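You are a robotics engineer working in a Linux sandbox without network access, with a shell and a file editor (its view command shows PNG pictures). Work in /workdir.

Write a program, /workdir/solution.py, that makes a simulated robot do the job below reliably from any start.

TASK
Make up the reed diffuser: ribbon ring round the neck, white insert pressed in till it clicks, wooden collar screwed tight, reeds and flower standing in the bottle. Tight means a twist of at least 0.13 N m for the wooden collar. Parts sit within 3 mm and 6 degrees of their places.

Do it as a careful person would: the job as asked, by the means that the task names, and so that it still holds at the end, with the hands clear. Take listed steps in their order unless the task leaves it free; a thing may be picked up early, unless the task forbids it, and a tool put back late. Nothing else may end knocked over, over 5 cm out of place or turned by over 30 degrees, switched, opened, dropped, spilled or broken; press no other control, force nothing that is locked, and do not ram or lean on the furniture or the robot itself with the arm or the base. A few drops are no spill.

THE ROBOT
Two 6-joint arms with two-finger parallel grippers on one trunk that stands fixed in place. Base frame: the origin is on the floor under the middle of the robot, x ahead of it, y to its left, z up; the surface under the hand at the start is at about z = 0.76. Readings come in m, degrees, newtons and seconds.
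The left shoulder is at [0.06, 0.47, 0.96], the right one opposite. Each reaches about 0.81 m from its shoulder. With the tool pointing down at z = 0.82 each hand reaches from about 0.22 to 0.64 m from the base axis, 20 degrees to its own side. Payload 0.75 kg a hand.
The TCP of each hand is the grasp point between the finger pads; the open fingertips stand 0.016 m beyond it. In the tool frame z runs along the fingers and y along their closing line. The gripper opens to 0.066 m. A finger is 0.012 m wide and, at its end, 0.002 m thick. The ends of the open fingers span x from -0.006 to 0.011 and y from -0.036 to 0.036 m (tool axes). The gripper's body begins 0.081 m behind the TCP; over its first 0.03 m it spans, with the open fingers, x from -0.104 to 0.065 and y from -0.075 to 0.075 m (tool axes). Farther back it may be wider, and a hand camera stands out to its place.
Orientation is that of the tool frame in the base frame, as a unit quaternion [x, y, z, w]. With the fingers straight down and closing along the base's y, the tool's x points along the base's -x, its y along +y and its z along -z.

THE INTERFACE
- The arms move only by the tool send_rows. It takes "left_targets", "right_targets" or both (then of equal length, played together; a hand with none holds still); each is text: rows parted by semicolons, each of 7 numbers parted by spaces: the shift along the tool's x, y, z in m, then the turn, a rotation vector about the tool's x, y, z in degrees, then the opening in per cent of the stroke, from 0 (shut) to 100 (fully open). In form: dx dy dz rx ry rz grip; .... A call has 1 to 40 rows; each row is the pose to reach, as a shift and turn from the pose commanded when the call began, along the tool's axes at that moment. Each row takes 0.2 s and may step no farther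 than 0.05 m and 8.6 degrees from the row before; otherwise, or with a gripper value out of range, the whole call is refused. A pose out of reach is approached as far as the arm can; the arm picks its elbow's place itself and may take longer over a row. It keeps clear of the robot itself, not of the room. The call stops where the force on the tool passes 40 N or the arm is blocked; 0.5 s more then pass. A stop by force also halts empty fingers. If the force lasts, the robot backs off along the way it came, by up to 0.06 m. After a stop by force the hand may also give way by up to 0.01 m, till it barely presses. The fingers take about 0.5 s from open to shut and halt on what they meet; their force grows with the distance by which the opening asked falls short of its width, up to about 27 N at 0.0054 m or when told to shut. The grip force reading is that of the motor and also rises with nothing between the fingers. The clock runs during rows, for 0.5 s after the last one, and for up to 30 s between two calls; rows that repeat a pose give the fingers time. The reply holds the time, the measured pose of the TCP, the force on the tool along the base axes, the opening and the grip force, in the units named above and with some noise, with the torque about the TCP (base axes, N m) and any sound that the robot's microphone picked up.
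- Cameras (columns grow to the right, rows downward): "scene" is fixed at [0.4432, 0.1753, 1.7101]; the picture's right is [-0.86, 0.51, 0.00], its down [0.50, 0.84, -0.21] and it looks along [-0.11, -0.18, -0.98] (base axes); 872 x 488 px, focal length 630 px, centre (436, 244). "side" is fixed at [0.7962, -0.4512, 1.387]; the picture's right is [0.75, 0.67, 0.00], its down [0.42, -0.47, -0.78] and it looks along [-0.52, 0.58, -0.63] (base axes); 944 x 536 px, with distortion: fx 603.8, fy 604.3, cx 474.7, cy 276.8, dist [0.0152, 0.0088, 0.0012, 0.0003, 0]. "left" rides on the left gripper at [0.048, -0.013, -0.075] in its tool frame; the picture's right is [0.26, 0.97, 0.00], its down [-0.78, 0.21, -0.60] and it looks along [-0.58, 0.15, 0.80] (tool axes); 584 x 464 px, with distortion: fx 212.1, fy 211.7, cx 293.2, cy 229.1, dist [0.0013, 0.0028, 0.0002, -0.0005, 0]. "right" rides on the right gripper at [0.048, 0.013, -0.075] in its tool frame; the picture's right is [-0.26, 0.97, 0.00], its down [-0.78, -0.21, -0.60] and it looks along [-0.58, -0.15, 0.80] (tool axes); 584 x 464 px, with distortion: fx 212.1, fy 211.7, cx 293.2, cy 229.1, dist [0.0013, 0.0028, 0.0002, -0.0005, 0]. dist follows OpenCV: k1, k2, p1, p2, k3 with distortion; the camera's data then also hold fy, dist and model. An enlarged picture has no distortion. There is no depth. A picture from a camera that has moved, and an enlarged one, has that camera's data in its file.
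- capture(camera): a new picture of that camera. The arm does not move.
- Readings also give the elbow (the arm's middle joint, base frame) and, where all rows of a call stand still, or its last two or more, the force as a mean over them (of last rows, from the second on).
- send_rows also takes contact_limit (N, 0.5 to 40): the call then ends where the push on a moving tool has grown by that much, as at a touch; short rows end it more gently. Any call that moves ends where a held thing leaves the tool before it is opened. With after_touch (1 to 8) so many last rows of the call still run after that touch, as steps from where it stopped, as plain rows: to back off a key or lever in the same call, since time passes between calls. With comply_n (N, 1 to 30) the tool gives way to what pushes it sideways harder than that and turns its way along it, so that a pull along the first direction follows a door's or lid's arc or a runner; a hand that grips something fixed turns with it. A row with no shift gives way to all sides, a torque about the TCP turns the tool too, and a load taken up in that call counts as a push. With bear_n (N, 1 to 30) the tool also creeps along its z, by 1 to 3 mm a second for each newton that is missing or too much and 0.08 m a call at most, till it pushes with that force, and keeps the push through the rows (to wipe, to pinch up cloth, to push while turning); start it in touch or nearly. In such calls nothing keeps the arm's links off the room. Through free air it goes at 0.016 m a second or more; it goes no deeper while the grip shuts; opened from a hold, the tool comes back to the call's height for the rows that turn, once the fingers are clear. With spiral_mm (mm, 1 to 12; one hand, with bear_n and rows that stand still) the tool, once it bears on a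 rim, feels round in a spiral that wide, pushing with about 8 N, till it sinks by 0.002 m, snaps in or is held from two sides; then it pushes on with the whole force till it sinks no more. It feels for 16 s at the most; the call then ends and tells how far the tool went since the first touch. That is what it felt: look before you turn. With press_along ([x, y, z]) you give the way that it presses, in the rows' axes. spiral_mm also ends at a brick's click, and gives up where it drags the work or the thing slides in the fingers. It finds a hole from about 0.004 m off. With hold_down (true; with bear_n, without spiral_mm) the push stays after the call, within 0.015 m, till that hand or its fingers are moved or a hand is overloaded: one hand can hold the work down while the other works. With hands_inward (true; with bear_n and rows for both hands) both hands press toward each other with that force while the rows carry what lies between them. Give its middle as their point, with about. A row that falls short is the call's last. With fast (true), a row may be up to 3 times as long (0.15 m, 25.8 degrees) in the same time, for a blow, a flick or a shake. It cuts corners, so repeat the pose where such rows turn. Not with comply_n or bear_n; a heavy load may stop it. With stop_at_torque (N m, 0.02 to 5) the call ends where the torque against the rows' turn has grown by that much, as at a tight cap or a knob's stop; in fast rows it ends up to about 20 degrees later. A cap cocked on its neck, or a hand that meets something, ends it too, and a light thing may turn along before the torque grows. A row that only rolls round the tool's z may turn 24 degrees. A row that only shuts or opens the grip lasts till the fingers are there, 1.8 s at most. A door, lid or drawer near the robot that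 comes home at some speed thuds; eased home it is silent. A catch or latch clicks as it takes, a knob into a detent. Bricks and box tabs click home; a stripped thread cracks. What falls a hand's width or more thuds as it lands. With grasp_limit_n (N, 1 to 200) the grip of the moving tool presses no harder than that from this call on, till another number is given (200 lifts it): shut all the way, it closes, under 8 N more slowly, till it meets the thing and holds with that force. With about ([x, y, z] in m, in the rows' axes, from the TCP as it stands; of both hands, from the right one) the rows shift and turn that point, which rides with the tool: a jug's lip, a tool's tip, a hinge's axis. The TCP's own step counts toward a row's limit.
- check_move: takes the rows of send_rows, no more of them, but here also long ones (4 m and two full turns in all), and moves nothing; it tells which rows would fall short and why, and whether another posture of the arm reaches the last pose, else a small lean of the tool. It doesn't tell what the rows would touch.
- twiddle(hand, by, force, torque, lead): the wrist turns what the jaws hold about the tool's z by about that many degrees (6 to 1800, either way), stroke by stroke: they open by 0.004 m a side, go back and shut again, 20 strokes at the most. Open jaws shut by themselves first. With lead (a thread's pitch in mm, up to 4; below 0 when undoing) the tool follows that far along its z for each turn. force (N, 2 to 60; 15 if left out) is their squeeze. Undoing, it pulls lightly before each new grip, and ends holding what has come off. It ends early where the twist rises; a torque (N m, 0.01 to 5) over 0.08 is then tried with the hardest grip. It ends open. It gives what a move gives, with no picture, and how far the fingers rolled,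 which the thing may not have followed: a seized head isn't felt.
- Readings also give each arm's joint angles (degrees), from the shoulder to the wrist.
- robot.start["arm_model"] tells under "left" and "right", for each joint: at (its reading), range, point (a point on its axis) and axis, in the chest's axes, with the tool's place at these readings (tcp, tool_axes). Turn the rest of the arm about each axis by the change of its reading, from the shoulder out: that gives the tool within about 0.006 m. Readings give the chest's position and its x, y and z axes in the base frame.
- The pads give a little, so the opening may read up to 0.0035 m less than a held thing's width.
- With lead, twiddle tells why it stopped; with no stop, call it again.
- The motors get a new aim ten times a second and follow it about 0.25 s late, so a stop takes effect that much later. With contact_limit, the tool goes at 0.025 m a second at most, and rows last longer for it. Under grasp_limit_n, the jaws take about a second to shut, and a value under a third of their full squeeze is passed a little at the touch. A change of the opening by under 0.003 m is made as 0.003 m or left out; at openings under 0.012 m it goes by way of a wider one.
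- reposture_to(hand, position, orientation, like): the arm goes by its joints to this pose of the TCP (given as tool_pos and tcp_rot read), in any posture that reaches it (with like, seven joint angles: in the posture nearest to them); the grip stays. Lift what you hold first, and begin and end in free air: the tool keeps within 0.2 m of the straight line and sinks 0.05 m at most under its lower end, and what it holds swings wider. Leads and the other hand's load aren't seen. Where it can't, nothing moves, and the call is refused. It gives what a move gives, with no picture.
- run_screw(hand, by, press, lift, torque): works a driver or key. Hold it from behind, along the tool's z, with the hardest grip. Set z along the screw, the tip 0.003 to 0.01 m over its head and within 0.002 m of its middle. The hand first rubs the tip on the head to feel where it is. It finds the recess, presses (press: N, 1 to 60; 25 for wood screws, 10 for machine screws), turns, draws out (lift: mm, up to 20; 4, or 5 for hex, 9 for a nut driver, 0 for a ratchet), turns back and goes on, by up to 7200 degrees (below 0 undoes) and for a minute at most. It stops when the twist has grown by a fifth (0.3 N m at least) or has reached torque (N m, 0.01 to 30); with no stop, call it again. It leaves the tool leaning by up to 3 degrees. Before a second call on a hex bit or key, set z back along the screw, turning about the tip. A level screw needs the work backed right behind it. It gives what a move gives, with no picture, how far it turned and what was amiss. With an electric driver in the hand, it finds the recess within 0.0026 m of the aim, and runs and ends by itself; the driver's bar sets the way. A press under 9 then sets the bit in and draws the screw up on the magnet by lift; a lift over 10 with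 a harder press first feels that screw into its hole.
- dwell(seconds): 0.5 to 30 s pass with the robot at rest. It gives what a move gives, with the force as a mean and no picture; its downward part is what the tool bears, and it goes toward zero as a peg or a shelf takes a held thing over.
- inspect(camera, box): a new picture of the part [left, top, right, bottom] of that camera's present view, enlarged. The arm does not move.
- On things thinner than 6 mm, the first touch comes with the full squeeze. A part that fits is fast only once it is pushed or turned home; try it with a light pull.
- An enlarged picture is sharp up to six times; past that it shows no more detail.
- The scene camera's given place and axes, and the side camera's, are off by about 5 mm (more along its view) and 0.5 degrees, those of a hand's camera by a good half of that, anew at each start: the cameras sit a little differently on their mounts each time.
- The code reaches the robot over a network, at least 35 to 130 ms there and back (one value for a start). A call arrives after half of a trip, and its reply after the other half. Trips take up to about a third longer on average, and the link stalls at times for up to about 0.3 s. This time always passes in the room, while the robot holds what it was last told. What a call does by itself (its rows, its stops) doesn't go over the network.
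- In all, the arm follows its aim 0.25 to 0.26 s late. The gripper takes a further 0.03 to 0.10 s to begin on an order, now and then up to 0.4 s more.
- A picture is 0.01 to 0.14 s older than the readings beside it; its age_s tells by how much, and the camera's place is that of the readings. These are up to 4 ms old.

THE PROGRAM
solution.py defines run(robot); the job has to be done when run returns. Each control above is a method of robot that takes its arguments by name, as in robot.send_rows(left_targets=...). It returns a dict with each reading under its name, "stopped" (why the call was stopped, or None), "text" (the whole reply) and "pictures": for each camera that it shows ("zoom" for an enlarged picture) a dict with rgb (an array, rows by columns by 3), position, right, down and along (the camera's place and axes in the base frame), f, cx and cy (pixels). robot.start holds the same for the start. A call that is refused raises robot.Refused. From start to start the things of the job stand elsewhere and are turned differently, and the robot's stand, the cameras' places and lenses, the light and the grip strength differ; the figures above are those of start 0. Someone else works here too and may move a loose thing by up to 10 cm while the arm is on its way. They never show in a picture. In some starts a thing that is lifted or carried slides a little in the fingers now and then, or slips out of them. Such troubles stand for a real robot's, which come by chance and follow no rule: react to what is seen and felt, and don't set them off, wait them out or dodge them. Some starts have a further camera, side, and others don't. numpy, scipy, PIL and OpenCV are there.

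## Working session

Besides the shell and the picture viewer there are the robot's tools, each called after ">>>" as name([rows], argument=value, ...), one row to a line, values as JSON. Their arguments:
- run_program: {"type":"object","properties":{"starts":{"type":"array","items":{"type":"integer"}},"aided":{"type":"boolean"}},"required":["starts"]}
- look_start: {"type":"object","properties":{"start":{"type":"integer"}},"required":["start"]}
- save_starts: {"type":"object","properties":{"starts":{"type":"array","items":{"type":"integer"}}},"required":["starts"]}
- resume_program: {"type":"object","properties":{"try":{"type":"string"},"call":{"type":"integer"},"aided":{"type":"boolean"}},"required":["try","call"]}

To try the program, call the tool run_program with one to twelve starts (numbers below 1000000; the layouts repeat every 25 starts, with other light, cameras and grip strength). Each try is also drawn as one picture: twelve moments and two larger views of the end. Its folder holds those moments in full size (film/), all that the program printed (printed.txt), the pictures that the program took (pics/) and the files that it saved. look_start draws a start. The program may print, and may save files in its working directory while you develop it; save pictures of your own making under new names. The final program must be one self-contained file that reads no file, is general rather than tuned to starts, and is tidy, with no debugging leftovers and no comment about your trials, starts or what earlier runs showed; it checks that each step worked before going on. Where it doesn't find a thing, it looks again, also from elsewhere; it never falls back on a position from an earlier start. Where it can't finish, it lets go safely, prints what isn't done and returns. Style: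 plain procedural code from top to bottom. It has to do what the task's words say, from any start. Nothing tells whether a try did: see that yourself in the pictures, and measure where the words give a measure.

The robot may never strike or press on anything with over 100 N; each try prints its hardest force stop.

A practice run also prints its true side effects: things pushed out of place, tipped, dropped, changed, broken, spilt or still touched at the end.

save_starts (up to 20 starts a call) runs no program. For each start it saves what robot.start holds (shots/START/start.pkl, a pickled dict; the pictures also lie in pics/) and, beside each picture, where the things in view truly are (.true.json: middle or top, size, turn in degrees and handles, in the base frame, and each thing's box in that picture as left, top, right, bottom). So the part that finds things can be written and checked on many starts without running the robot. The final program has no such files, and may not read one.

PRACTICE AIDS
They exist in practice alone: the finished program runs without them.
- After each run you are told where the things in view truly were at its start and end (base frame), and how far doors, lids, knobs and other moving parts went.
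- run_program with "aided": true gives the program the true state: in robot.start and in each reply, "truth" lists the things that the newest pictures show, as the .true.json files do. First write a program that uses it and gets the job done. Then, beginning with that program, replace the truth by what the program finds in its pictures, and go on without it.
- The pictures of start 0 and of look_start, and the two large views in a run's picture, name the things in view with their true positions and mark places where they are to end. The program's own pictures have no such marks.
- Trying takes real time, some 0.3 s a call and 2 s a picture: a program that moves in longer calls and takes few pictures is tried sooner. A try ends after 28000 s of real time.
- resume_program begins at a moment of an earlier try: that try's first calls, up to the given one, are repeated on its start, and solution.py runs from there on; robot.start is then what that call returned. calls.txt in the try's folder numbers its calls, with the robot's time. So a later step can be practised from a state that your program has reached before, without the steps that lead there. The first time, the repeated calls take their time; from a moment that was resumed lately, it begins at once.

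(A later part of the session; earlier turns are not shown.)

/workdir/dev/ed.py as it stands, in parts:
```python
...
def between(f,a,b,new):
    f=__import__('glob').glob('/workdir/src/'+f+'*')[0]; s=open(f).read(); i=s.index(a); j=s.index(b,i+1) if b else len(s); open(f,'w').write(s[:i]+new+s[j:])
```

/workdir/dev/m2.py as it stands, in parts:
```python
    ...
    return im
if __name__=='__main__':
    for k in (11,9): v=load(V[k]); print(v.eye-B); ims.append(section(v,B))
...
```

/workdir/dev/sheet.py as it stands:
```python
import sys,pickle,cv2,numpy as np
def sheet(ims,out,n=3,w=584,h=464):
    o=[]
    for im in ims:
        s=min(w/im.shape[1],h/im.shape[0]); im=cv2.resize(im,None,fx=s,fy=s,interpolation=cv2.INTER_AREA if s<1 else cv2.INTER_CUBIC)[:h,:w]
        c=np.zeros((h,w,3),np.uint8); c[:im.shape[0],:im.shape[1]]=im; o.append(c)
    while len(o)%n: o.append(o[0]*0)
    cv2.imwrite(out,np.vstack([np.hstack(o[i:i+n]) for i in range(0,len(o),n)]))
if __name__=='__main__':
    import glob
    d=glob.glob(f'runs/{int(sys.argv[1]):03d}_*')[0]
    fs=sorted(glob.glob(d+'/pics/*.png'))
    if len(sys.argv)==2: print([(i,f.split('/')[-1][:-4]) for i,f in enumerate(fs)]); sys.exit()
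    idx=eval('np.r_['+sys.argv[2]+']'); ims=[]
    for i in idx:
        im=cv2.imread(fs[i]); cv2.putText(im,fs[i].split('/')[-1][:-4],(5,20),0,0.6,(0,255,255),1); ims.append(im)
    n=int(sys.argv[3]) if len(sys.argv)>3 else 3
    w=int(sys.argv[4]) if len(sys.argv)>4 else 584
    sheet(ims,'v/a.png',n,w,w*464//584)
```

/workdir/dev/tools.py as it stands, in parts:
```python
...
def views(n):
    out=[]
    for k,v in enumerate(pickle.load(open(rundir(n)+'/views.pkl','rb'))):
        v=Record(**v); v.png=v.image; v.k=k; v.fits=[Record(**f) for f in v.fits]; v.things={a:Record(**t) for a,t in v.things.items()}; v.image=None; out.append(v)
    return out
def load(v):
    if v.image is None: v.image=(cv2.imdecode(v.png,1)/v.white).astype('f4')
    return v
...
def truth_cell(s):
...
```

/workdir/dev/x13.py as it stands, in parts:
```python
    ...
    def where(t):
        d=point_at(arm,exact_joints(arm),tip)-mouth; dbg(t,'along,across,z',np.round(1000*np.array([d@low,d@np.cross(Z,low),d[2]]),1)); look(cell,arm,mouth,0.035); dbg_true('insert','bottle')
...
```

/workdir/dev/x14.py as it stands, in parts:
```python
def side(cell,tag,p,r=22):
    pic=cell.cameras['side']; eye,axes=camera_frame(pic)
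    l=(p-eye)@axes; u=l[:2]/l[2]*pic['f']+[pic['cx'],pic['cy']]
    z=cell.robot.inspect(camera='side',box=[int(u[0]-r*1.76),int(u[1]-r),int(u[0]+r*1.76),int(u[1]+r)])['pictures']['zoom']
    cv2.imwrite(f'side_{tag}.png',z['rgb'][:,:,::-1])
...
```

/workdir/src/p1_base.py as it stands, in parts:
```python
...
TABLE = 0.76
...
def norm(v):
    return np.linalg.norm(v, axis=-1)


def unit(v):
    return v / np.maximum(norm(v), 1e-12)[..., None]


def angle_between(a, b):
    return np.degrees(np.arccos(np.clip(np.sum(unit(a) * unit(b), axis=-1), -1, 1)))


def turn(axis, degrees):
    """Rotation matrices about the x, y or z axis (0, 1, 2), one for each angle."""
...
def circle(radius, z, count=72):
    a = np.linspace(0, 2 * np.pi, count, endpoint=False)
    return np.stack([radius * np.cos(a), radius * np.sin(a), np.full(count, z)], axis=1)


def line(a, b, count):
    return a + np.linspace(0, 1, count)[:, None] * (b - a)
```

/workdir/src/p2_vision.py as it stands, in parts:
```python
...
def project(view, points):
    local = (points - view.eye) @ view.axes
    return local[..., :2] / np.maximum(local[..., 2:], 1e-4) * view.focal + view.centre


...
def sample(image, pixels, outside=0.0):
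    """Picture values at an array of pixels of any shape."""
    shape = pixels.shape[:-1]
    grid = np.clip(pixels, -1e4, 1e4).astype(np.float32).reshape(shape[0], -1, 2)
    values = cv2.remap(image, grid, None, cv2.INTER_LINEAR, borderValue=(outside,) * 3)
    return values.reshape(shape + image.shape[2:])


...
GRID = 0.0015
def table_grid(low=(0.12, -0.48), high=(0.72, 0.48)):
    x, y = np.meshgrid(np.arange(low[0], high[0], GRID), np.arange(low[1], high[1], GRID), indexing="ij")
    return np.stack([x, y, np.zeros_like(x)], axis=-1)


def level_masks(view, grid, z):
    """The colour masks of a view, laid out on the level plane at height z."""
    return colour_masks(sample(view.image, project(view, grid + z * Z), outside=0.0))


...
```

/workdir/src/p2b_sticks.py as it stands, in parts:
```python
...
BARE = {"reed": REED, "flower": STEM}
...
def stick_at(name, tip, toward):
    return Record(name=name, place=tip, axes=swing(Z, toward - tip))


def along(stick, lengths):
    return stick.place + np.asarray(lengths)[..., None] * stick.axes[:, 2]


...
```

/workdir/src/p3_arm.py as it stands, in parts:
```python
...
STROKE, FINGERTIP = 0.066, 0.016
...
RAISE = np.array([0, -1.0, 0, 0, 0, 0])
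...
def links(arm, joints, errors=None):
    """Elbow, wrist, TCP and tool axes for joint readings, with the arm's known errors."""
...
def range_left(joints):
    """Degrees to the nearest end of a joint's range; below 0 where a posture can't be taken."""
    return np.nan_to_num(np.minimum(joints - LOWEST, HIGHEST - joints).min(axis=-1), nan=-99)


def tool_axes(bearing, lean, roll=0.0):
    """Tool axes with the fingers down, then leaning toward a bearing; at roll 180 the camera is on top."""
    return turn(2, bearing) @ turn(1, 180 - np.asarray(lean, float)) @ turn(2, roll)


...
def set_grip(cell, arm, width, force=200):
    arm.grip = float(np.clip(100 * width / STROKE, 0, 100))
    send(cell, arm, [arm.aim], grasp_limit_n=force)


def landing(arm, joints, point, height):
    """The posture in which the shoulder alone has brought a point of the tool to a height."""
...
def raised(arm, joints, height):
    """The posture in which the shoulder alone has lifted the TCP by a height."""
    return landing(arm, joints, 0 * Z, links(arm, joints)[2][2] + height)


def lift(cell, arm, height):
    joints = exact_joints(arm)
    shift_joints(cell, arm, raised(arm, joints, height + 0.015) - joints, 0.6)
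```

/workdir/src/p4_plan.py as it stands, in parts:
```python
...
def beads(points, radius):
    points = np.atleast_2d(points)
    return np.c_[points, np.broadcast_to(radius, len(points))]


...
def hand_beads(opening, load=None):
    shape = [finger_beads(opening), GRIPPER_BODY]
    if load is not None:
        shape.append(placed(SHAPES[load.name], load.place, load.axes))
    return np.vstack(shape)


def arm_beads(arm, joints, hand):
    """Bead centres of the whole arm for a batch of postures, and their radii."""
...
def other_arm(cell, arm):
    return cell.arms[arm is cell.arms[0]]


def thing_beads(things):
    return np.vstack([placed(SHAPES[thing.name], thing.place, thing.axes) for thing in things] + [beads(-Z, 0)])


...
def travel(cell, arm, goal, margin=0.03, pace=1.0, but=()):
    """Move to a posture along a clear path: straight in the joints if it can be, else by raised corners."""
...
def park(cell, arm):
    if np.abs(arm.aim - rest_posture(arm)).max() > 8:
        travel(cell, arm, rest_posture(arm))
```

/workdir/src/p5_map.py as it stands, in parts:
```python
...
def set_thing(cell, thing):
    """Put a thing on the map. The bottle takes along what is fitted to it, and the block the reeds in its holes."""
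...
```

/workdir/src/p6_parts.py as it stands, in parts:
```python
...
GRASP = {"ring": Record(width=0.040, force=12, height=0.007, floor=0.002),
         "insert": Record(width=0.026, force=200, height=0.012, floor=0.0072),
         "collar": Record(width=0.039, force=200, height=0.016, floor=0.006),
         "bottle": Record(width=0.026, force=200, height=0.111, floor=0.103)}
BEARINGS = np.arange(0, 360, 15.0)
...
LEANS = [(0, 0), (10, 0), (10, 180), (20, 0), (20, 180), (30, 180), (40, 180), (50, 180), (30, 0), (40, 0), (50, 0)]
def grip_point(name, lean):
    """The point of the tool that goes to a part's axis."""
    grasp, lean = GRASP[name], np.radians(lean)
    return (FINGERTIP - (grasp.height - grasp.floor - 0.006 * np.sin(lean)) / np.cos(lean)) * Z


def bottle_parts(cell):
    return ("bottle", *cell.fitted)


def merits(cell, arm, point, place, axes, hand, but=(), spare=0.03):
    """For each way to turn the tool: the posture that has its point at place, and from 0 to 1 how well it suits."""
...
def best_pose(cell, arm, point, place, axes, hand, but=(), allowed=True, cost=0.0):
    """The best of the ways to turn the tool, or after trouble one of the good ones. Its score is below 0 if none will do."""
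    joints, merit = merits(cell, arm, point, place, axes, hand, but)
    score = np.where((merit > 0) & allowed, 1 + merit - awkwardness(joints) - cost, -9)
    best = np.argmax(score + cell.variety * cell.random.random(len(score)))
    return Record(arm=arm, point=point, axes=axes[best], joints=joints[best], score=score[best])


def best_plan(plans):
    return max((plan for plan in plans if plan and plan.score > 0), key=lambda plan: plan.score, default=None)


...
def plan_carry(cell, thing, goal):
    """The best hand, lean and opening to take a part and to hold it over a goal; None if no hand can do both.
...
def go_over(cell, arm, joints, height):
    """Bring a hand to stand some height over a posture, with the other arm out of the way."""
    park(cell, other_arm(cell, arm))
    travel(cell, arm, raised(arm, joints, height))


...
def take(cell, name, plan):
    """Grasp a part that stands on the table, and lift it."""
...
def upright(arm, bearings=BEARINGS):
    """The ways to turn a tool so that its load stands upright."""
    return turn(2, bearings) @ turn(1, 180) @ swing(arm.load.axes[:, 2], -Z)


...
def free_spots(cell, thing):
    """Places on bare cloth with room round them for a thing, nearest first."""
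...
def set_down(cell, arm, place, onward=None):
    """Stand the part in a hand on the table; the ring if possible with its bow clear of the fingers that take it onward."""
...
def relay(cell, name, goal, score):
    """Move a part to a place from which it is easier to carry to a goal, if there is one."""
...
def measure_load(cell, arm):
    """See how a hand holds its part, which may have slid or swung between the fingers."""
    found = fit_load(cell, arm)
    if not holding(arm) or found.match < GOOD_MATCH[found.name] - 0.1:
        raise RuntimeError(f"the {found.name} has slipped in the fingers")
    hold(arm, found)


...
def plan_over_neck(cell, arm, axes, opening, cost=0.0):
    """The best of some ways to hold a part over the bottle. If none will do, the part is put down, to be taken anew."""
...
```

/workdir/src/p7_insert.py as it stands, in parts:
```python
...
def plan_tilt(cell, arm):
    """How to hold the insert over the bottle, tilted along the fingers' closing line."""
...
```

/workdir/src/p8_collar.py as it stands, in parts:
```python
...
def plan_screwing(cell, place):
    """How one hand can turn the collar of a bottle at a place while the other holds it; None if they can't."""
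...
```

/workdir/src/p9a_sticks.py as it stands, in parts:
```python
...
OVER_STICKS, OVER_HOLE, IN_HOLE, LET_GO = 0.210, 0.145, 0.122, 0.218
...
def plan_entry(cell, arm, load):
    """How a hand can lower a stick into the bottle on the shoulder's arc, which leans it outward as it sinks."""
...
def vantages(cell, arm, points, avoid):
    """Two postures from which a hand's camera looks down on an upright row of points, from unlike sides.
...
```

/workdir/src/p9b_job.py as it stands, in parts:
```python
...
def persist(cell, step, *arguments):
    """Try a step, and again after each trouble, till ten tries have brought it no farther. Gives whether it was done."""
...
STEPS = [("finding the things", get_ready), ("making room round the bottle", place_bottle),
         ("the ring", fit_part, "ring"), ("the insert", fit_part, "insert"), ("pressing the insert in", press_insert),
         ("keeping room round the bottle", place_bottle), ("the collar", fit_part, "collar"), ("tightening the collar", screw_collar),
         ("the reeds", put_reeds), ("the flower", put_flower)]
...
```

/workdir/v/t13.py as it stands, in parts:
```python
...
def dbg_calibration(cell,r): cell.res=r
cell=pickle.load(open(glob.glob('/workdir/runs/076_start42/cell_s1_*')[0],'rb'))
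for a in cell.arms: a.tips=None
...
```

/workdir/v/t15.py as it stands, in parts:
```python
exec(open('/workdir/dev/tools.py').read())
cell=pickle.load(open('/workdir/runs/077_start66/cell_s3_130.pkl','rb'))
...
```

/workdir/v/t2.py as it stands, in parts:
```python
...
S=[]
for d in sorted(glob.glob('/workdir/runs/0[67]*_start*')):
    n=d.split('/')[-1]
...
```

View /workdir/v/a.png

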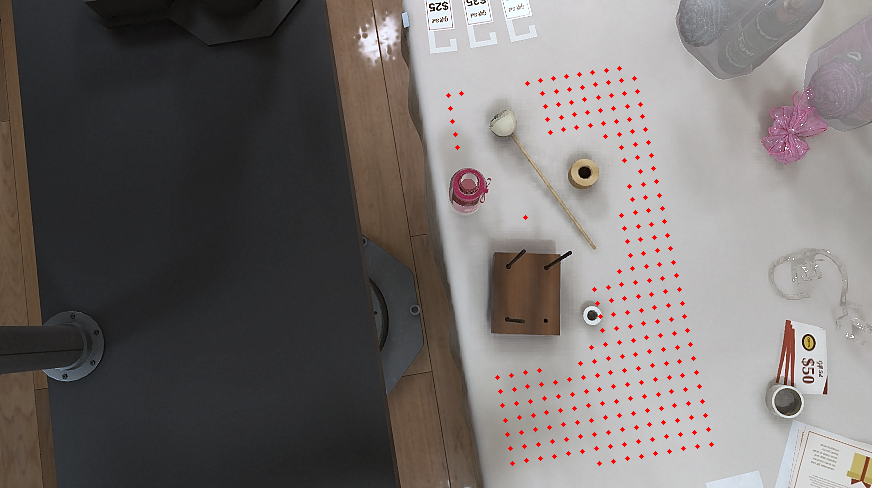

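```bash
cd /workdir && cat > /tmp/e.py <<'E'
exec(open('/workdir/dev/ed.py').read())
between('p6','def relay(cell','def holder_of','''def relay(cell, name, goal, score, hops=2):
    """Move a part to a place from which it is easier to carry to a goal, in a second hop if need be. Gives whether it was moved."""
    for arm in cell.arms:
        park(cell, arm)
    thing, ways, beyond = cell.things[name], [], []
    spots = free_spots(cell, thing)
    shoulders = [min((arm.shoulder for arm in cell.arms), key=lambda shoulder: norm(shoulder - end)) for end in (thing.place, goal)]
    spots = spots[np.argsort(np.maximum(norm(spots - shoulders[0]), norm(spots - shoulders[1])))]
    for place in np.vstack([spots[:40], spots[40::5]]):
        onward = plan_carry(cell, Record(name=name, place=place, axes=thing.axes), goal)
        first = onward and plan_carry(cell, thing, place)
        if first:
            ways.append(Record(place=place, first=first, onward=onward, score=min(first.score, onward.score)))
            if ways[-1].score > 1.5:
                break
        elif onward and onward.score > 1.5:
            beyond.append(place)
    way = best_plan(ways)
    if hops > 1 and beyond and max(score, way.score if way else 0) < 1.1 and relay(cell, name, beyond[0], 1.0, 1):
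        return relay(cell, name, goal, 0, 1)
    if way is None or way.score < score + 0.1:
        return False
    take(cell, name, way.first)
    measure_load(cell, way.first.arm)
    set_down(cell, way.first.arm, way.place, way.onward)
    return True


''')
E
python /tmp/e.py; tail -5 dev/ed.py; sed -n 95,180p src/p8_collar.py; ls shots
```

```text
def sub(f,a,b,n=1):
    f='/workdir/'+f if '/' in f else __import__('glob').glob('/workdir/src/'+f+'*')[0]
    s=open(f).read(); assert s.count(a)>=1,(f,a); assert n==0 or s.count(a)==1,('many',a); open(f,'w').write(s.replace(a,b))
def between(f,a,b,new):
    f=__import__('glob').glob('/workdir/src/'+f+'*')[0]; s=open(f).read(); i=s.index(a); j=s.index(b,i+1) if b else len(s); open(f,'w').write(s[:i]+new+s[j:])
        found = refit(cell, view, found, reach=reach, slack=(0.006,) * 3, lean=1.0)
    dbg("   side view", round(found.match, 2), np.round((found.place - cell.things["collar"].place) * 1000, 1))  #DBG
    if found.match < 0.45 or norm((found.place - bottle.place)[:2]) > 0.012:
        raise RuntimeError("the bottle isn't where it was")
    place = np.r_[found.place[:2], TABLE + holder.height]
    line_up(cell, arm, HOLD_POINT, place + holder.short, holder.axes, 0.003, skew=1.0)
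    if lower(cell, arm, HOLD_POINT, (place + holder.short)[2], 0.003) > 0.008:
        raise RuntimeError("the hand doesn't get down to the bottle")
    advance(cell, arm, HOLD_POINT, place + 0.003 * Z, holder.axes)
    set_grip(cell, arm, 0)
    dbg("   hold", arm.opening, np.round((point_now(arm, HOLD_POINT) - place) * 1000, 1), round(tool_pose(arm)[1][2, 1] * 57.3, 1))  #DBG
    if not 0.042 < arm.opening < 0.051:
        raise RuntimeError("the hand missed the bottle")


def roll(cell, arm, degrees, step=15):
    """Turn the tool about its z with the last joint alone. Gives the twist against that, in N m."""
    goal = arm.aim + np.eye(6)[5] * degrees * arm.mirror[5]
    reply = send(cell, arm, list(line(arm.aim, goal, int(abs(degrees) / step + 1.99))[1:]))
    if reply["stopped"]:
        raise RuntimeError(f"the {arm.side} hand was {reply['stopped']}")
    return reply[arm.side + "_wrist_torque"][2]


def turn_till_tight(cell, arm, stroke_angle):
    """Turn the collar stroke by stroke, till the twist rises well over what is asked for, and does so again in a new grip."""
    twists, stalled = [0.04] * 3, False
    for _ in range(1200 // stroke_angle):
        set_grip(cell, arm, 0)
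        if abs(arm.opening - GRASP["collar"].width + 0.001) > 0.004:
            raise RuntimeError("the hand missed the collar")
        turned, firm, rise = 0, 0, twists[-1] - 0.04
        while turned < stroke_angle:
            step = 3 if rise > 0.06 or firm else 10
            twists.append(roll(cell, arm, step))
            rise = twists[-1] - min(np.median(twists), 0.12)
            turned, firm = turned + step, firm + step if rise > 0.16 else max(firm - step, 0)
            if rise > 0.21 or firm >= 15:
                break
        cell.screwed += turned
        dbg("   stroke", cell.screwed, np.round(twists[-6:], 2), arm.opening, np.round(tool_pose(arm)[0] * 1000, 1))  #DBG
        stalled, again = rise > 0.21 or firm >= 15, stalled and turned <= 30
        if stalled:
            roll(cell, arm, -1.5)
        if stalled and again:
            if cell.screwed < 500:
                raise RuntimeError("the collar sticks before it is down")
            return
        set_grip(cell, arm, 0.049)
        roll(cell, arm, 1.5 * stalled - turned, 22)
    raise RuntimeError("the collar doesn't get tight")


def screw_collar(cell):
    """Hold the bottle with one hand and screw the collar tight with the other."""
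    plan = plan_screwing(cell, cell.things["bottle"].place)
    if plan is None:
        raise RuntimeError("the hands can't both get at the bottle")
    arm, holder = plan.arm, plan.holder.arm
    dbg("screw", arm.side, np.round(plan.joints), plan.stroke, round(plan.score, 2), plan.holder.height, np.round(plan.holder.joints))  #DBG
    hold_bottle(cell, plan.holder)
    set_grip(cell, arm, 0.054)
    travel(cell, arm, raised(arm, plan.joints, 0.05), margin=0.015)
    base = along(cell.things["bottle"], SEAT["collar"])
    view = look(cell, arm, base + 0.012 * Z, 0.05)
    guesses = spot(view, "collar", table_grid(base[:2] - 0.06, base[:2] + 0.06), base[2])
    found = guesses and refit(cell, view, guesses[0], reach=0.003, slack=(0.004, 0.004, 0.002), lean=2.0)
    if not found or found.match < 0.45 or norm(found.place - base) > 0.015:
        raise RuntimeError("the collar doesn't show on the bottle")
    dbg_compare(found)  #DBG
    line_up(cell, arm, 0 * Z, np.r_[found.place[:2], TABLE + SCREW_HEIGHT], plan.axes, 0.001, skew=1.0)
    if lower(cell, arm, 0 * Z, TABLE + SCREW_HEIGHT) > 0.005:
        raise RuntimeError("the hand doesn't get down to the collar")
    shift_joints(cell, arm, 0.7 * RAISE)  # Too little to lift the hand, but it keeps it from sinking.
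    turn_till_tight(cell, arm, plan.stroke)
    set_thing(cell, Record(name="bottle", place=np.r_[tool_pose(arm)[0][:2], TABLE], axes=np.eye(3)))
    set_grip(cell, arm, 0.052)
    lift(cell, arm, 0.05)
    park(cell, arm)
    set_grip(cell, holder, STROKE)
    lift(cell, holder, 0.165 - plan.holder.height)
    park(cell, holder)
    dbg_true("collar", "bottle")  #DBG
0
1
10
11
12
13
14
15
16
17
18
19
2
3
4
5
6
7
8
9
```

```bash
cd /workdir && cat > dev/plansim.py <<'E'
# offline planning harness: python dev/plansim.py first last  (seed -> layout seed%20)
import os; os.environ['OMP_NUM_THREADS']=os.environ['OPENBLAS_NUM_THREADS']='1'
exec(open('/workdir/dev/tools.py').read())
import time, traceback
cv2.setNumThreads(1)
for n in 'dbg_true dbg_compare dbg_stick dbg_trouble dbg_where dbg_look dbg_fit'.split(): globals()[n]=lambda *a:None
LOG=[]
def paint(im,v,B,val,grow=0):
    for p,b in zip(project(v,B[:,:3]),B): cv2.circle(im,tuple(np.round(p).astype(int)),int((b[3]+grow)*v.focal[0]/norm(b[:3]-v.eye)+1),val,-1)
def backdrop(s,cell):
    d=[d for d in sorted(glob.glob('/workdir/runs/0[67]*_start*'),reverse=True) if int(d.split('start')[1])%25==s and glob.glob(d+'/cell_s1_*')][0]
    v=load([v for v in views(d.split('/')[-1]) if v.cam=='scene'][0]); m=np.zeros(v.image.shape[:2],'u1')
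    paint(m,v,thing_beads([t for k,t in cell.things.items() if k!='bag'])[:-1],255,0.018)
    v.image=cv2.inpaint(np.clip(v.image*170,0,255).astype('u1'),m,9,cv2.INPAINT_TELEA).astype('f4')/170
    v.image=np.where(m[...,None]>0,cv2.GaussianBlur(v.image,(0,0),5),v.image)
    return v
def look(cell,*a):
    v=Record(**vars(cell.back)); v.image=v.image.copy()
    paint(v.image,v,thing_beads([t for k,t in cell.things.items() if k!='bag'])[:-1],(0.4,0.2,0.1)); return v
def put(arm,q): arm.aim=arm.joints=np.array(q,float); arm.read_place,arm.read_axes=links(arm,arm.joints)[2:]
def send(cell,arm,path,**o):
    put(arm,path[-1]); arm.opening=arm.grip/100*STROKE; return {'stopped':None}
def anchor(cell,arm): arm.adrift=False
def holding(arm): return True
def look_at_part(*a): pass
look_at_stick=measure_load=draw_reed=look_at_part
def search(cell,names):
    for a in cell.arms: park(cell,a)
    for n in names:
        if n in BARE and n in cell.things:
            t=cell.things[n]; d=unit(t.axes[:,2]*[1,1,0]); p=np.r_[t.place[:2],TABLE+0.002]; cell.things[n]=stick_at(n,p,p+0.2*d+0.017*Z*(n=='flower'))
    return []
def mover(cell,name):
    if name in cell.move and name in cell.things:
        cell.move.remove(name); t=cell.things[name]; rest=thing_beads([o for k,o in cell.things.items() if k!=name and k not in cell.fitted and not (name=='block' and isinstance(k,int))])
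        for _ in range(200):
            p=t.place+turn(2,cell.rng.uniform(0,360))[:,0]*cell.rng.uniform(0.04,0.1); n=Record(**{**vars(t),'place':p}); B=thing_beads([n])[:-1]
            if (norm(B[:,None,:2]-rest[:,:2])-B[:,3:]-rest[:,3]).min()>0.012 and sample(cell.cloth,((B[:,:2]-table_grid()[0,0,:2])[:,::-1]/GRID)).min()>0.8 and max(norm((p-a.shoulder)[:2]) for a in cell.arms[:1]+cell.arms[1:])<0.95 and p[0]<0.58 and abs(p[1])<0.32:
                set_thing(cell,n); LOG.append('(%s>%.2f,%.2f)'%(name,*p[:2])); return
_take,_ts,_ld=take,take_stick,lay_down
def take(cell,name,plan): LOG.append('T%s%s%d:%.1f'%(name[:2],plan.arm.side[0].upper(),angle_between(plan.axes[:,2],-Z)+.5,plan.score)); _take(cell,name,plan)
def take_stick(cell,plan): LOG.append('T%s%s:%.1f'%(str(plan.key)[:2],plan.arm.side[0].upper(),plan.score)); _ts(cell,plan)
def done(cell,arm,name):
    arm.load=None; cell.fitted.append(name); set_thing(cell,cell.things['bottle']); set_grip(cell,arm,0.05)
def slip_over_neck(cell,arm,h):
    p=plan_over_neck(cell,arm,upright(arm),STROKE); go_over(cell,arm,p.joints,0.055); done(cell,arm,arm.load.name)
def set_into_bore(cell,arm):
    p=plan_tilt(cell,arm); go_over(cell,arm,p.joints,0.055); done(cell,arm,'insert')
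def sits_on_neck(*a): return True
def press_insert(cell):
    top=along(cell.things['insert'],0.0127)
    p=best_plan(best_pose(cell, arm, FINGERTIP*Z, top, tool_axes(BEARINGS, 0), hand_beads(0.017), bottle_parts(cell)) for arm in cell.arms)
    if p is None: raise RuntimeError('no press')
    go_over(cell,p.arm,p.joints,0.045)
def screw_collar(cell):
    p=plan_screwing(cell,cell.things['bottle'].place)
    if p is None: raise RuntimeError('no screw')
    LOG.append('S%.1f'%p.score); h=p.holder; set_grip(cell,h.arm,STROKE); go_over(cell,h.arm,h.before,0.14-h.height); put(h.arm,h.joints); set_grip(cell,h.arm,0.047)
    set_grip(cell,p.arm,0.054); travel(cell,p.arm,raised(p.arm,p.joints,0.05),margin=0.015); park(cell,p.arm); set_grip(cell,h.arm,STROKE); lift(cell,h.arm,0.165-h.height); park(cell,h.arm)
def stand_in_bottle(cell,arm):
    name,watcher,hole=arm.load.name,other_arm(cell,arm),along(cell.things['bottle'],IN_HOLE); plan=plan_entry(cell,arm,arm.load)
    if plan.score<0: raise RuntimeError('no entry')
    park(cell,watcher); set_grip(cell,watcher,STROKE); travel(cell,arm,landing(arm,plan.joints,arm.load.place,TABLE+OVER_STICKS+0.02))
    centres,radii=arm_beads(arm,plan.joints+np.array([[-9],[0],[10]])*RAISE,hand_beads(0.01))
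    for q in vantages(cell,watcher,line(hole,hole+0.22*Z,12),beads(centres.reshape(-1,3),np.tile(radii,3))): travel(cell,watcher,q,margin=0.04)
    done(cell,arm,'reeds' if name=='reed' else name); park(cell,watcher)
def simulate(seed,upto=99):
    cell=truth_cell(seed%20); cell.back=backdrop(seed%20,cell); cell.robot=Record(Refused=KeyboardInterrupt); rng=cell.rng=np.random.default_rng(seed); LOG.clear()
    cell.cloth=cv2.blur(level_masks(cell.back,table_grid(),TABLE).cloth,(9,9)); cell.reeds=3
    off=np.r_[rng.normal(0,0.003,2),0]
    for t in cell.things.values(): t.place=t.place+off
    for a in cell.arms: put(a,a.joints)
    cell.move=list(rng.choice(['bottle','ring','insert','collar','flower','block'],2,replace=False,p=[.3,.15,.2,.15,.15,.05])); when=rng.choice([1,2,3,4,6,8,9])
    for k,(t,f,*a) in enumerate(STEPS):
        if k==0: continue
        if k>upto: return cell
        if k==when: mover(cell,'bottle')
        mover(cell,{2:'ring',3:'insert',6:'collar',8:'block',9:'flower'}.get(k))
        if not persist(cell,globals()[f.__name__],*a): LOG.append('FAILED '+t); break
    return cell
if __name__=='__main__' and len(sys.argv)>1:
    _print=print
    def print(s):
        if not LOG or LOG[-1]!='['+s[9:-1]+']': LOG.append('['+s[9:-1]+']')
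    for seed in (range(int(sys.argv[1]),int(sys.argv[2])) if sys.argv[1]!='-' else map(int,sys.argv[2:])):
        t=time.process_time()
        try: simulate(seed)
        except Exception: LOG.append('CRASH '+traceback.format_exc()[-600:])
        _print(seed,'%ds'%(time.process_time()-t),' '.join(LOG),flush=True)
E
(timeout 500 python dev/plansim.py 0 20 > v/ps0.txt 2>&1 &) ; timeout 500 python dev/plansim.py 20 40 > v/ps1.txt 2>&1; sleep 5; cat v/ps0.txt v/ps1.txt | cut -c1-330
```

```text
0 13s TriR40:1.4 TriL0:2.0 TinL0:2.0 (bottle>0.46,0.05) TcoL0:1.7 S0.8 T0R:1.9 T1R:1.9 T2R:1.9 (flower>0.28,-0.08) TflR:1.8
1 6s (bottle>0.37,0.04) TriR10:1.9 TinR10:1.9 TcoL0:2.0 S0.7 T0L:1.9 T1L:1.9 T2R:1.8 (flower>0.39,0.21) TflL:1.8
2 6s TriL0:2.0 (bottle>0.44,0.03) TinR0:1.8 TinL0:1.6 TcoL0:1.8 S0.6 T0L:1.8 T1L:1.8 T2L:1.8 (flower>0.52,0.15) TflL:1.8
3 11s TriR10:1.7 (insert>0.46,0.19) TinL0:2.0 TcoR40:1.4 TcoR20:1.9 S1.0 T0R:1.8 T1R:1.8 T2R:1.8 (flower>0.34,-0.20) TflR:1.8
4 7s TriL0:1.9 TinL0:1.9 (bottle>0.53,0.17) TboL0:2.0 TcoR20:1.7 S1.0 (block>0.39,-0.10) T0R:1.9 T1R:1.9 T2R:1.9 TflL:1.8
5 6s TriR20:1.8 (insert>0.41,-0.05) TinR0:1.9 TinL0:1.8 TcoL0:2.0 S1.1 T0R:1.8 T1R:1.8 T2R:1.8 (bottle>0.43,0.07) TflL:1.8
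6 21s (ring>0.42,0.19) TriL40:1.5 TriL0:2.0 TinL10:2.0 TcoL0:1.6 S0.7 (block>0.42,-0.09) T0R:1.9 T2R:1.9 T1R:1.9 TflR:1.8
7 8s (bottle>0.47,-0.11) TriL10:1.9 TriR10:1.9 TinR0:1.7 (collar>0.42,-0.02) TcoR0:1.8 S0.9 T0L:1.9 T1L:1.9 T2L:1.9 TflR:1.8
8 9s (ring>0.27,0.20) TriL0:1.9 TinR0:2.0 (collar>0.39,0.09) TcoL0:2.0 S0.6 T0L:1.9 T1L:1.9 T2R:1.9 TflR:1.7 TflR:1.8
9 98s TboL0:2.0 TboL0:2.0 [no hand can bring the ring to the bottle] TflR:1.4 TriL0:0.8 (insert>0.45,0.01) TinL10:2.0 (collar>0.30,0.17) TcoL0:2.0 S0.9 T0L:1.9 T1R:1.9 T2R:1.9 TflR:1.8
10 6s TboR10:1.8 TriR0:1.8 TinR0:1.8 TcoR0:1.8 S1.0 (bottle>0.50,0.02) T0R:1.9 T1R:1.9 T2R:1.9 (flower>0.52,-0.30) TflR:1.6
11 7s TboL0:2.0 TriL10:1.6 (insert>0.33,0.04) TinR20:1.8 TinL0:2.0 (bottle>0.32,0.05) TcoL0:2.0 S0.7 T0L:1.9 T1L:1.9 T2R:1.8 TflR:1.8
12 4s TriR10:1.8 (insert>0.41,-0.02) TinR10:1.6 (bottle>0.43,-0.02) TcoL10:1.8 S1.0 T0R:1.8 T1R:1.8 T2R:1.8 TflR:1.8
13 5s (bottle>0.44,0.02) TriR10:1.4 TinR10:1.2 TcoL10:1.9 S0.9 T0L:1.8 T1R:1.8 T2R:1.8 (flower>0.22,-0.11) TflR:1.8
14 7s TboL10:1.9 TriL10:1.9 TinL10:1.8 (collar>0.48,-0.15) TcoR10:1.7 S1.0 T0R:1.8 T1R:1.8 T2R:1.8 (flower>0.39,0.12) TflR:1.8
15 35s TboL0:2.0 TriL0:2.0 (insert>0.53,0.20) TinL0:2.0 TcoL20:1.0 S0.7 T0L:1.9 T1L:1.9 T2L:1.9 (bottle>0.35,0.19) TflL:1.8
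16 7s (bottle>0.30,0.05) (ring>0.35,0.28) TriL0:2.0 TinR0:1.8 TcoL0:2.0 S0.6 T0L:1.9 T1L:1.9 T2L:1.9 TflL:1.8
17 6s (ring>0.42,0.16) TriL0:2.0 (insert>0.36,0.01) TinL40:1.6 TinL0:2.0 TcoL0:1.9 S1.0 T0L:1.9 T1R:1.8 T2R:1.8 TflR:1.8
18 22s TboR20:1.8 TriL40:1.5 TriR0:1.8 TinR0:1.7 (bottle>0.48,-0.17) TcoL40:1.5 TcoR0:2.0 [no screw] FAILED tightening the collar
19 60s (bottle>0.58,-0.07) TboR30:1.6 [the right arm finds no clear path] TboR30:1.6 [the right arm finds no clear path] TboR30:1.6 [the right arm finds no clear path] TboR30:1.6 [the right arm finds no clear path] TboR40:1.6 [the right arm finds no clear path] TboR30:1.6 [the right arm finds no clear path] TboR30:1.6 TriR0:2.0 
20 15s (bottle>0.48,0.11) TriR40:1.4 TriL0:2.0 (insert>0.58,0.21) TinL10:1.9 TboL0:2.0 TcoL10:1.9 S0.9 T0L:1.9 T1R:1.9 T2R:1.9 TflR:1.8
21 5s TriR0:1.9 (bottle>0.35,-0.09) TinR20:1.8 TinR0:2.0 (collar>0.38,0.21) TcoL20:1.8 S0.8 T2R:1.9 T0R:1.9 T1L:1.8 TflL:1.8
22 9s (bottle>0.53,0.07) TboL10:1.8 TriL0:1.9 TinR0:1.7 TinL0:1.8 (collar>0.31,0.13) TcoL10:1.8 S1.0 T2R:1.9 T0R:1.9 T1R:1.9 TflL:1.8
23 6s TriR20:1.3 TinL0:2.0 (bottle>0.42,0.10) (collar>0.57,-0.17) TcoR0:1.7 TcoL0:2.0 S1.0 T0R:1.9 T1R:1.9 T2R:1.9 TflR:1.8
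24 5s TriL0:1.8 (insert>0.38,-0.04) TinL10:1.7 (collar>0.36,-0.21) TcoR0:2.0 TcoL0:1.8 S0.7 T2R:1.9 T0R:1.9 T1R:1.9 TflL:1.8
25 6s (bottle>0.40,0.02) (ring>0.50,-0.21) TriR10:1.9 TinR10:1.9 TcoL0:1.9 S1.0 T0R:1.8 T1R:1.8 T2R:1.8 TflL:1.8
26 6s TriL0:2.0 TinL10:2.0 (collar>0.27,0.16) TcoL0:2.0 S0.7 (bottle>0.41,0.17) T0L:1.9 T2L:1.8 T1L:1.8 TflL:1.1
27 2s (ring>0.31,0.19) TriL0:1.9 TriR10:1.6 TinR0:1.7 (bottle>0.46,-0.02) [no press] FAILED pressing the insert in
28 9s (bottle>0.24,0.10) TriL0:2.0 TinR10:1.9 TboL0:2.0 (collar>0.49,0.04) TcoL10:1.9 S1.0 T0L:1.9 T1L:1.9 T2L:1.8 TflR:1.7 TflR:1.8
29 104s TboL0:2.0 TboL0:2.0 [no hand can bring the ring to the bottle] TflR:1.4 TriL0:0.8 (insert>0.44,0.07) TinL0:2.0 (bottle>0.28,0.03) TcoL0:2.0 S1.0 T0L:1.9 T1L:1.9 T2R:1.9 TflR:1.8
30 69s TboL20:1.8 (bottle>0.49,0.00) TriL20:1.8 (insert>0.32,-0.07) [no hand can bring the insert to the bottle] FAILED the insert
31 8s TboL0:2.0 TriL10:1.6 (insert>0.33,0.07) TinL10:1.6 (collar>0.51,0.24) TcoL0:2.0 S0.5 T0L:1.9 T1L:1.9 T2R:1.8 TflR:1.8
32 7s (ring>0.51,-0.11) TriR10:1.8 TinL10:1.4 (collar>0.45,0.07) TcoL0:2.0 S0.6 T0L:1.9 T1L:1.9 T2L:1.9 TflR:1.8
33 9s TriR10:1.7 TinR10:1.2 (bottle>0.31,0.12) TboL0:2.0 TcoL0:1.7 S1.0 T0L:1.9 T1R:1.8 T2R:1.8 (flower>0.22,-0.15) TflR:1.8
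34 22s (bottle>0.52,-0.02) TboR20:1.8 TriL20:1.8 TinL0:2.0 TinR0:1.8 (collar>0.53,-0.01) TcoL50:1.5 TcoR0:1.8 S1.0 T0R:1.8 T1R:1.8 T2R:1.8 TflR:1.8
35 36s TboL0:2.0 TriL0:2.0 TinL10:1.9 (bottle>0.37,0.07) TcoL20:1.0 S0.6 T0L:1.9 T1L:1.9 T2L:1.9 (flower>0.55,0.18) TflL:1.8
36 24s TboL0:2.0 (ring>0.35,0.27) TriL0:1.9 TinR40:1.6 TinL30:1.6 TinL0:2.0 TcoL0:2.0 S0.6 T0L:1.9 T2R:1.9 T1L:1.9 (flower>0.54,-0.00) TflL:1.8
37 9s (bottle>0.32,0.07) TriL0:2.0 TinL10:1.6 TboL0:2.0 (collar>0.52,0.10) TcoL10:2.0 S0.7 T0R:1.9 T1R:1.9 T2R:1.9 TflR:1.8
38 23s TboR20:1.8 TriL40:1.5 TriR0:1.8 TinR0:1.7 (bottle>0.46,-0.11) TboR0:2.0 TcoL40:1.6 TcoR20:1.9 S0.7 T2R:1.9 T0R:1.9 T1R:1.9 (flower>0.48,0.04) TflL:1.8
39 14s TboL40:1.7 [the left arm finds no clear path] TboL40:1.6 (ring>0.42,-0.30) TriR0:2.0 TriL0:1.9 TinL50:0.2 TinL0:1.9 TcoL20:1.7 S1.0 (bottle>0.53,0.12) T0L:1.8 T1L:1.8 T2L:1.8 TflR:1.6
```

```bash
cd /workdir && cat > v/t16.py <<'E'
import glob,re,numpy as np,sys
for f in sorted(glob.glob('/workdir/runs/07[2-9]_start*/out.txt')+glob.glob('/workdir/runs/06[0-9]_start*/out.txt')+glob.glob('/workdir/runs/05[7-9]_start*/out.txt')):
    L=open(f).read().split('\n'); step=''; pos={}; out=[]
    for i,l in enumerate(L):
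        if ' STEP ' in l: step=l.split('STEP ')[1][:14]
        m=re.search(r'survey (\w+) \[(.*?)\]',l)
        if m:
            p=np.array(m.group(2).split(),float)[:2]; n=m.group(1)
            if n in pos and np.linalg.norm(p-pos[n][0])>0.015 and (n!='bottle' or 1): out.append('%s %s@%s %.0fmm%s'%(l.split()[1],n,step,1000*np.linalg.norm(p-pos[n][0]),'' if not pos[n][1] else '(taken)'))
            pos[n]=[p,False]
        m=re.search(r'TRUE bottle \[(.*?)\]',l)
        if m and 'bottle' in pos and pos['bottle'][1]: pos['bottle']=[np.array(m.group(1).split(),float)[:2],False]
        m=re.search(r'c\d+\s+opening',l)
        t=re.search(r' take (\w+)',l)
        if t: last=t.group(1)
        if m and last in pos: pos[last][1]=True
    out=[o for o in out if 'taken' not in o]
    if out: print(f.split('/')[-2],'; '.join(out))
E
python v/t16.py; grep -v "line_up\|travel\|creep\|calib\|fingert" runs/077_start64/out.txt | grep -B7 -A7 TROUBLE | cut -c1-130 | grep -v "TRUE \(ring\|reeds\|flower\|collar\)"
```

```text
057_start10 c94 ring@the ring 76mm
057_start2 c264 collar@the collar 82mm
057_start4 c454 bottle@the flower 58mm
057_start7 c331 flower@tightening the 241mm
058_start0 c45 bottle@finding the th 16mm; c46 ring@finding the th 17mm; c47 insert@finding the th 17mm; c48 collar@finding the th 18mm; c49 block@finding the th 17mm
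058_start4 c1221 bottle@the flower 40mm
058_start7 c693 flower@the flower 224mm; c715 flower@the flower 416mm
058_start8 c578 reed@the reeds 18mm; c594 reed@the reeds 16mm; c609 reed@the reeds 16mm; c625 reed@the reeds 18mm
063_start6 c210 collar@the collar 82mm
067_start13 c555 block@the reeds 504mm; c571 block@the reeds 717mm; c707 reed@the reeds 333mm; c728 reed@the reeds 341mm
067_start14 c524 collar@the collar 78mm
072_start29 c50 block@finding the th 24mm
072_start33 c198 bottle@the ring 401mm
072_start41 c521 bottle@the reeds 15mm
076_start27 c49 insert@finding the th 16mm
077_start51 c62 ring@the ring 76mm
077_start54 c714 bottle@the flower 20mm
077_start57 c66 ring@the ring 58mm
 278.7 c232    swung insert 0.89 [ 0.2 -0.1  0.3] [-3.6 -0.7]
 278.7 c232    CMP insert [5.3 3.9 0.1] 3.7 4
 282.5 c236    seen bottle [-1.6  0.3] 0.58
 282.5 c237    on neck insert 0.89 [-0.2  0.   2.4] [-1.9  1.7]
 282.5 c237    TRUE insert [ 0.419  -0.022   0.8685] yaw 98.0 tilt 0
 282.5 c237 MARK s4
 282.5 c237 STEP pressing the insert in
 291.9 c242 TROUBLE the bottle isn't where it was
 291.9 c243    TRUE insert [ 0.419  -0.022   0.8685] yaw 98.0 tilt 0
 291.9 c243    TRUE bottle [ 0.418 -0.023  0.76 ] yaw -179.0 tilt 0
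 291.9 c243 MARK t1
--
 366.9 c307    CMP bottle [8.7 3.8 0.2] 0.1 0
 379.2 c317    swung collar 0.98 [ 0.1  0.3 -0.8] [1.1 0.3]
 379.2 c317    CMP collar [ 8.   4.7 -1.2] 1.1 0
 379.2 c317    entered [-0.9 -0.5 -4.7] 4.6
 380.2 c319    swung collar 0.96 [0.2 0.  0.1] [1.5 0.6]
 380.2 c319    CMP collar [ 8.4  4.4 -1. ] 1.6 1
 380.2 c319    entered [-0.7 -0.6 -8.3] 8.1
 383.1 c323 TROUBLE the bottle isn't where it was
 383.1 c324    TRUE insert [ 0.418  -0.023   0.8675] yaw 98.0 tilt 0
 383.1 c324    TRUE bottle [ 0.418 -0.023  0.76 ] yaw -179.0 tilt 0
 383.1 c324 MARK t2
```

```bash
cd /workdir && cat > v/t17.py <<'E'
import sys; seed,upto,name=int(sys.argv[1]),int(sys.argv[2]),sys.argv[3]; sys.argv=sys.argv[:1]
exec(open('/workdir/dev/plansim.py').read())
_p=persist
def persist(cell,f,*a):
    if a and a[0]==name or f.__name__==name: raise SystemExit(cell)
    return _p(cell,f,*a)
try: simulate(seed)
except SystemExit as e: cell=e.code
print(LOG); print({k:np.round(t.place[:2],3) for k,t in cell.things.items()})
v=look(cell); im=np.clip(v.image[:,:,::-1]*190,0,255).astype('u1').copy(); thing=cell.things[name]
for p in project(v,free_spots(cell,thing)): cv2.circle(im,tuple(np.round(p).astype(int)),2,(0,0,255),-1)
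cv2.imwrite('/workdir/v/a.png',im[:,330:780])
g=GRASP[name]
for arm in cell.arms:
  for lean,roll in LEANS+[(60,180),(70,180)]:
    j,m=merits(cell,arm,grip_point(name,lean),thing.place+g.height*Z,tool_axes(BEARINGS,lean,roll),hand_beads(g.width+0.012),(name,))
    r=range_left(j)>0
    if r.any(): print(arm.side,lean,roll,r.sum(),np.round(m[r].max(),2))
E
python v/t17.py 30 2 insert
```

```text
['TboL20:1.8', '(bottle>0.49,0.00)', 'TriL20:1.8', '(insert>0.32,-0.07)']
{'flower': array([ 0.527, -0.384]), 'insert': array([ 0.323, -0.069]), 'collar': array([ 0.292, -0.134]), 'block': array([ 0.446, -0.169]), 0: array([ 0.42, -0.13]), 1: array([ 0.472, -0.131]), 2: array([ 0.419, -0.206]), 'bag': array([0.688, 0.043]), 'bottle': array([0.493, 0.004]), 'ring': array([0.493, 0.004])}
left 10 0 11 1.0
left 10 180 10 1.0
left 20 0 11 1.0
left 20 180 10 1.0
left 30 180 10 1.0
left 40 180 8 1.0
left 50 180 8 0.02
left 30 0 11 1.0
left 40 0 8 1.0
left 50 0 8 1.0
left 60 180 10 -1.73
left 70 180 8 -3.46
right 0 0 23 1.0
right 10 0 23 1.0
right 10 180 23 1.0
right 20 0 22 1.0
right 20 180 23 1.0
right 30 180 21 1.0
right 40 180 15 1.0
right 50 180 15 0.02
right 30 0 19 1.0
right 40 0 15 1.0
right 50 0 15 0.39
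right 60 180 14 -1.73
right 70 180 12 -3.46
```

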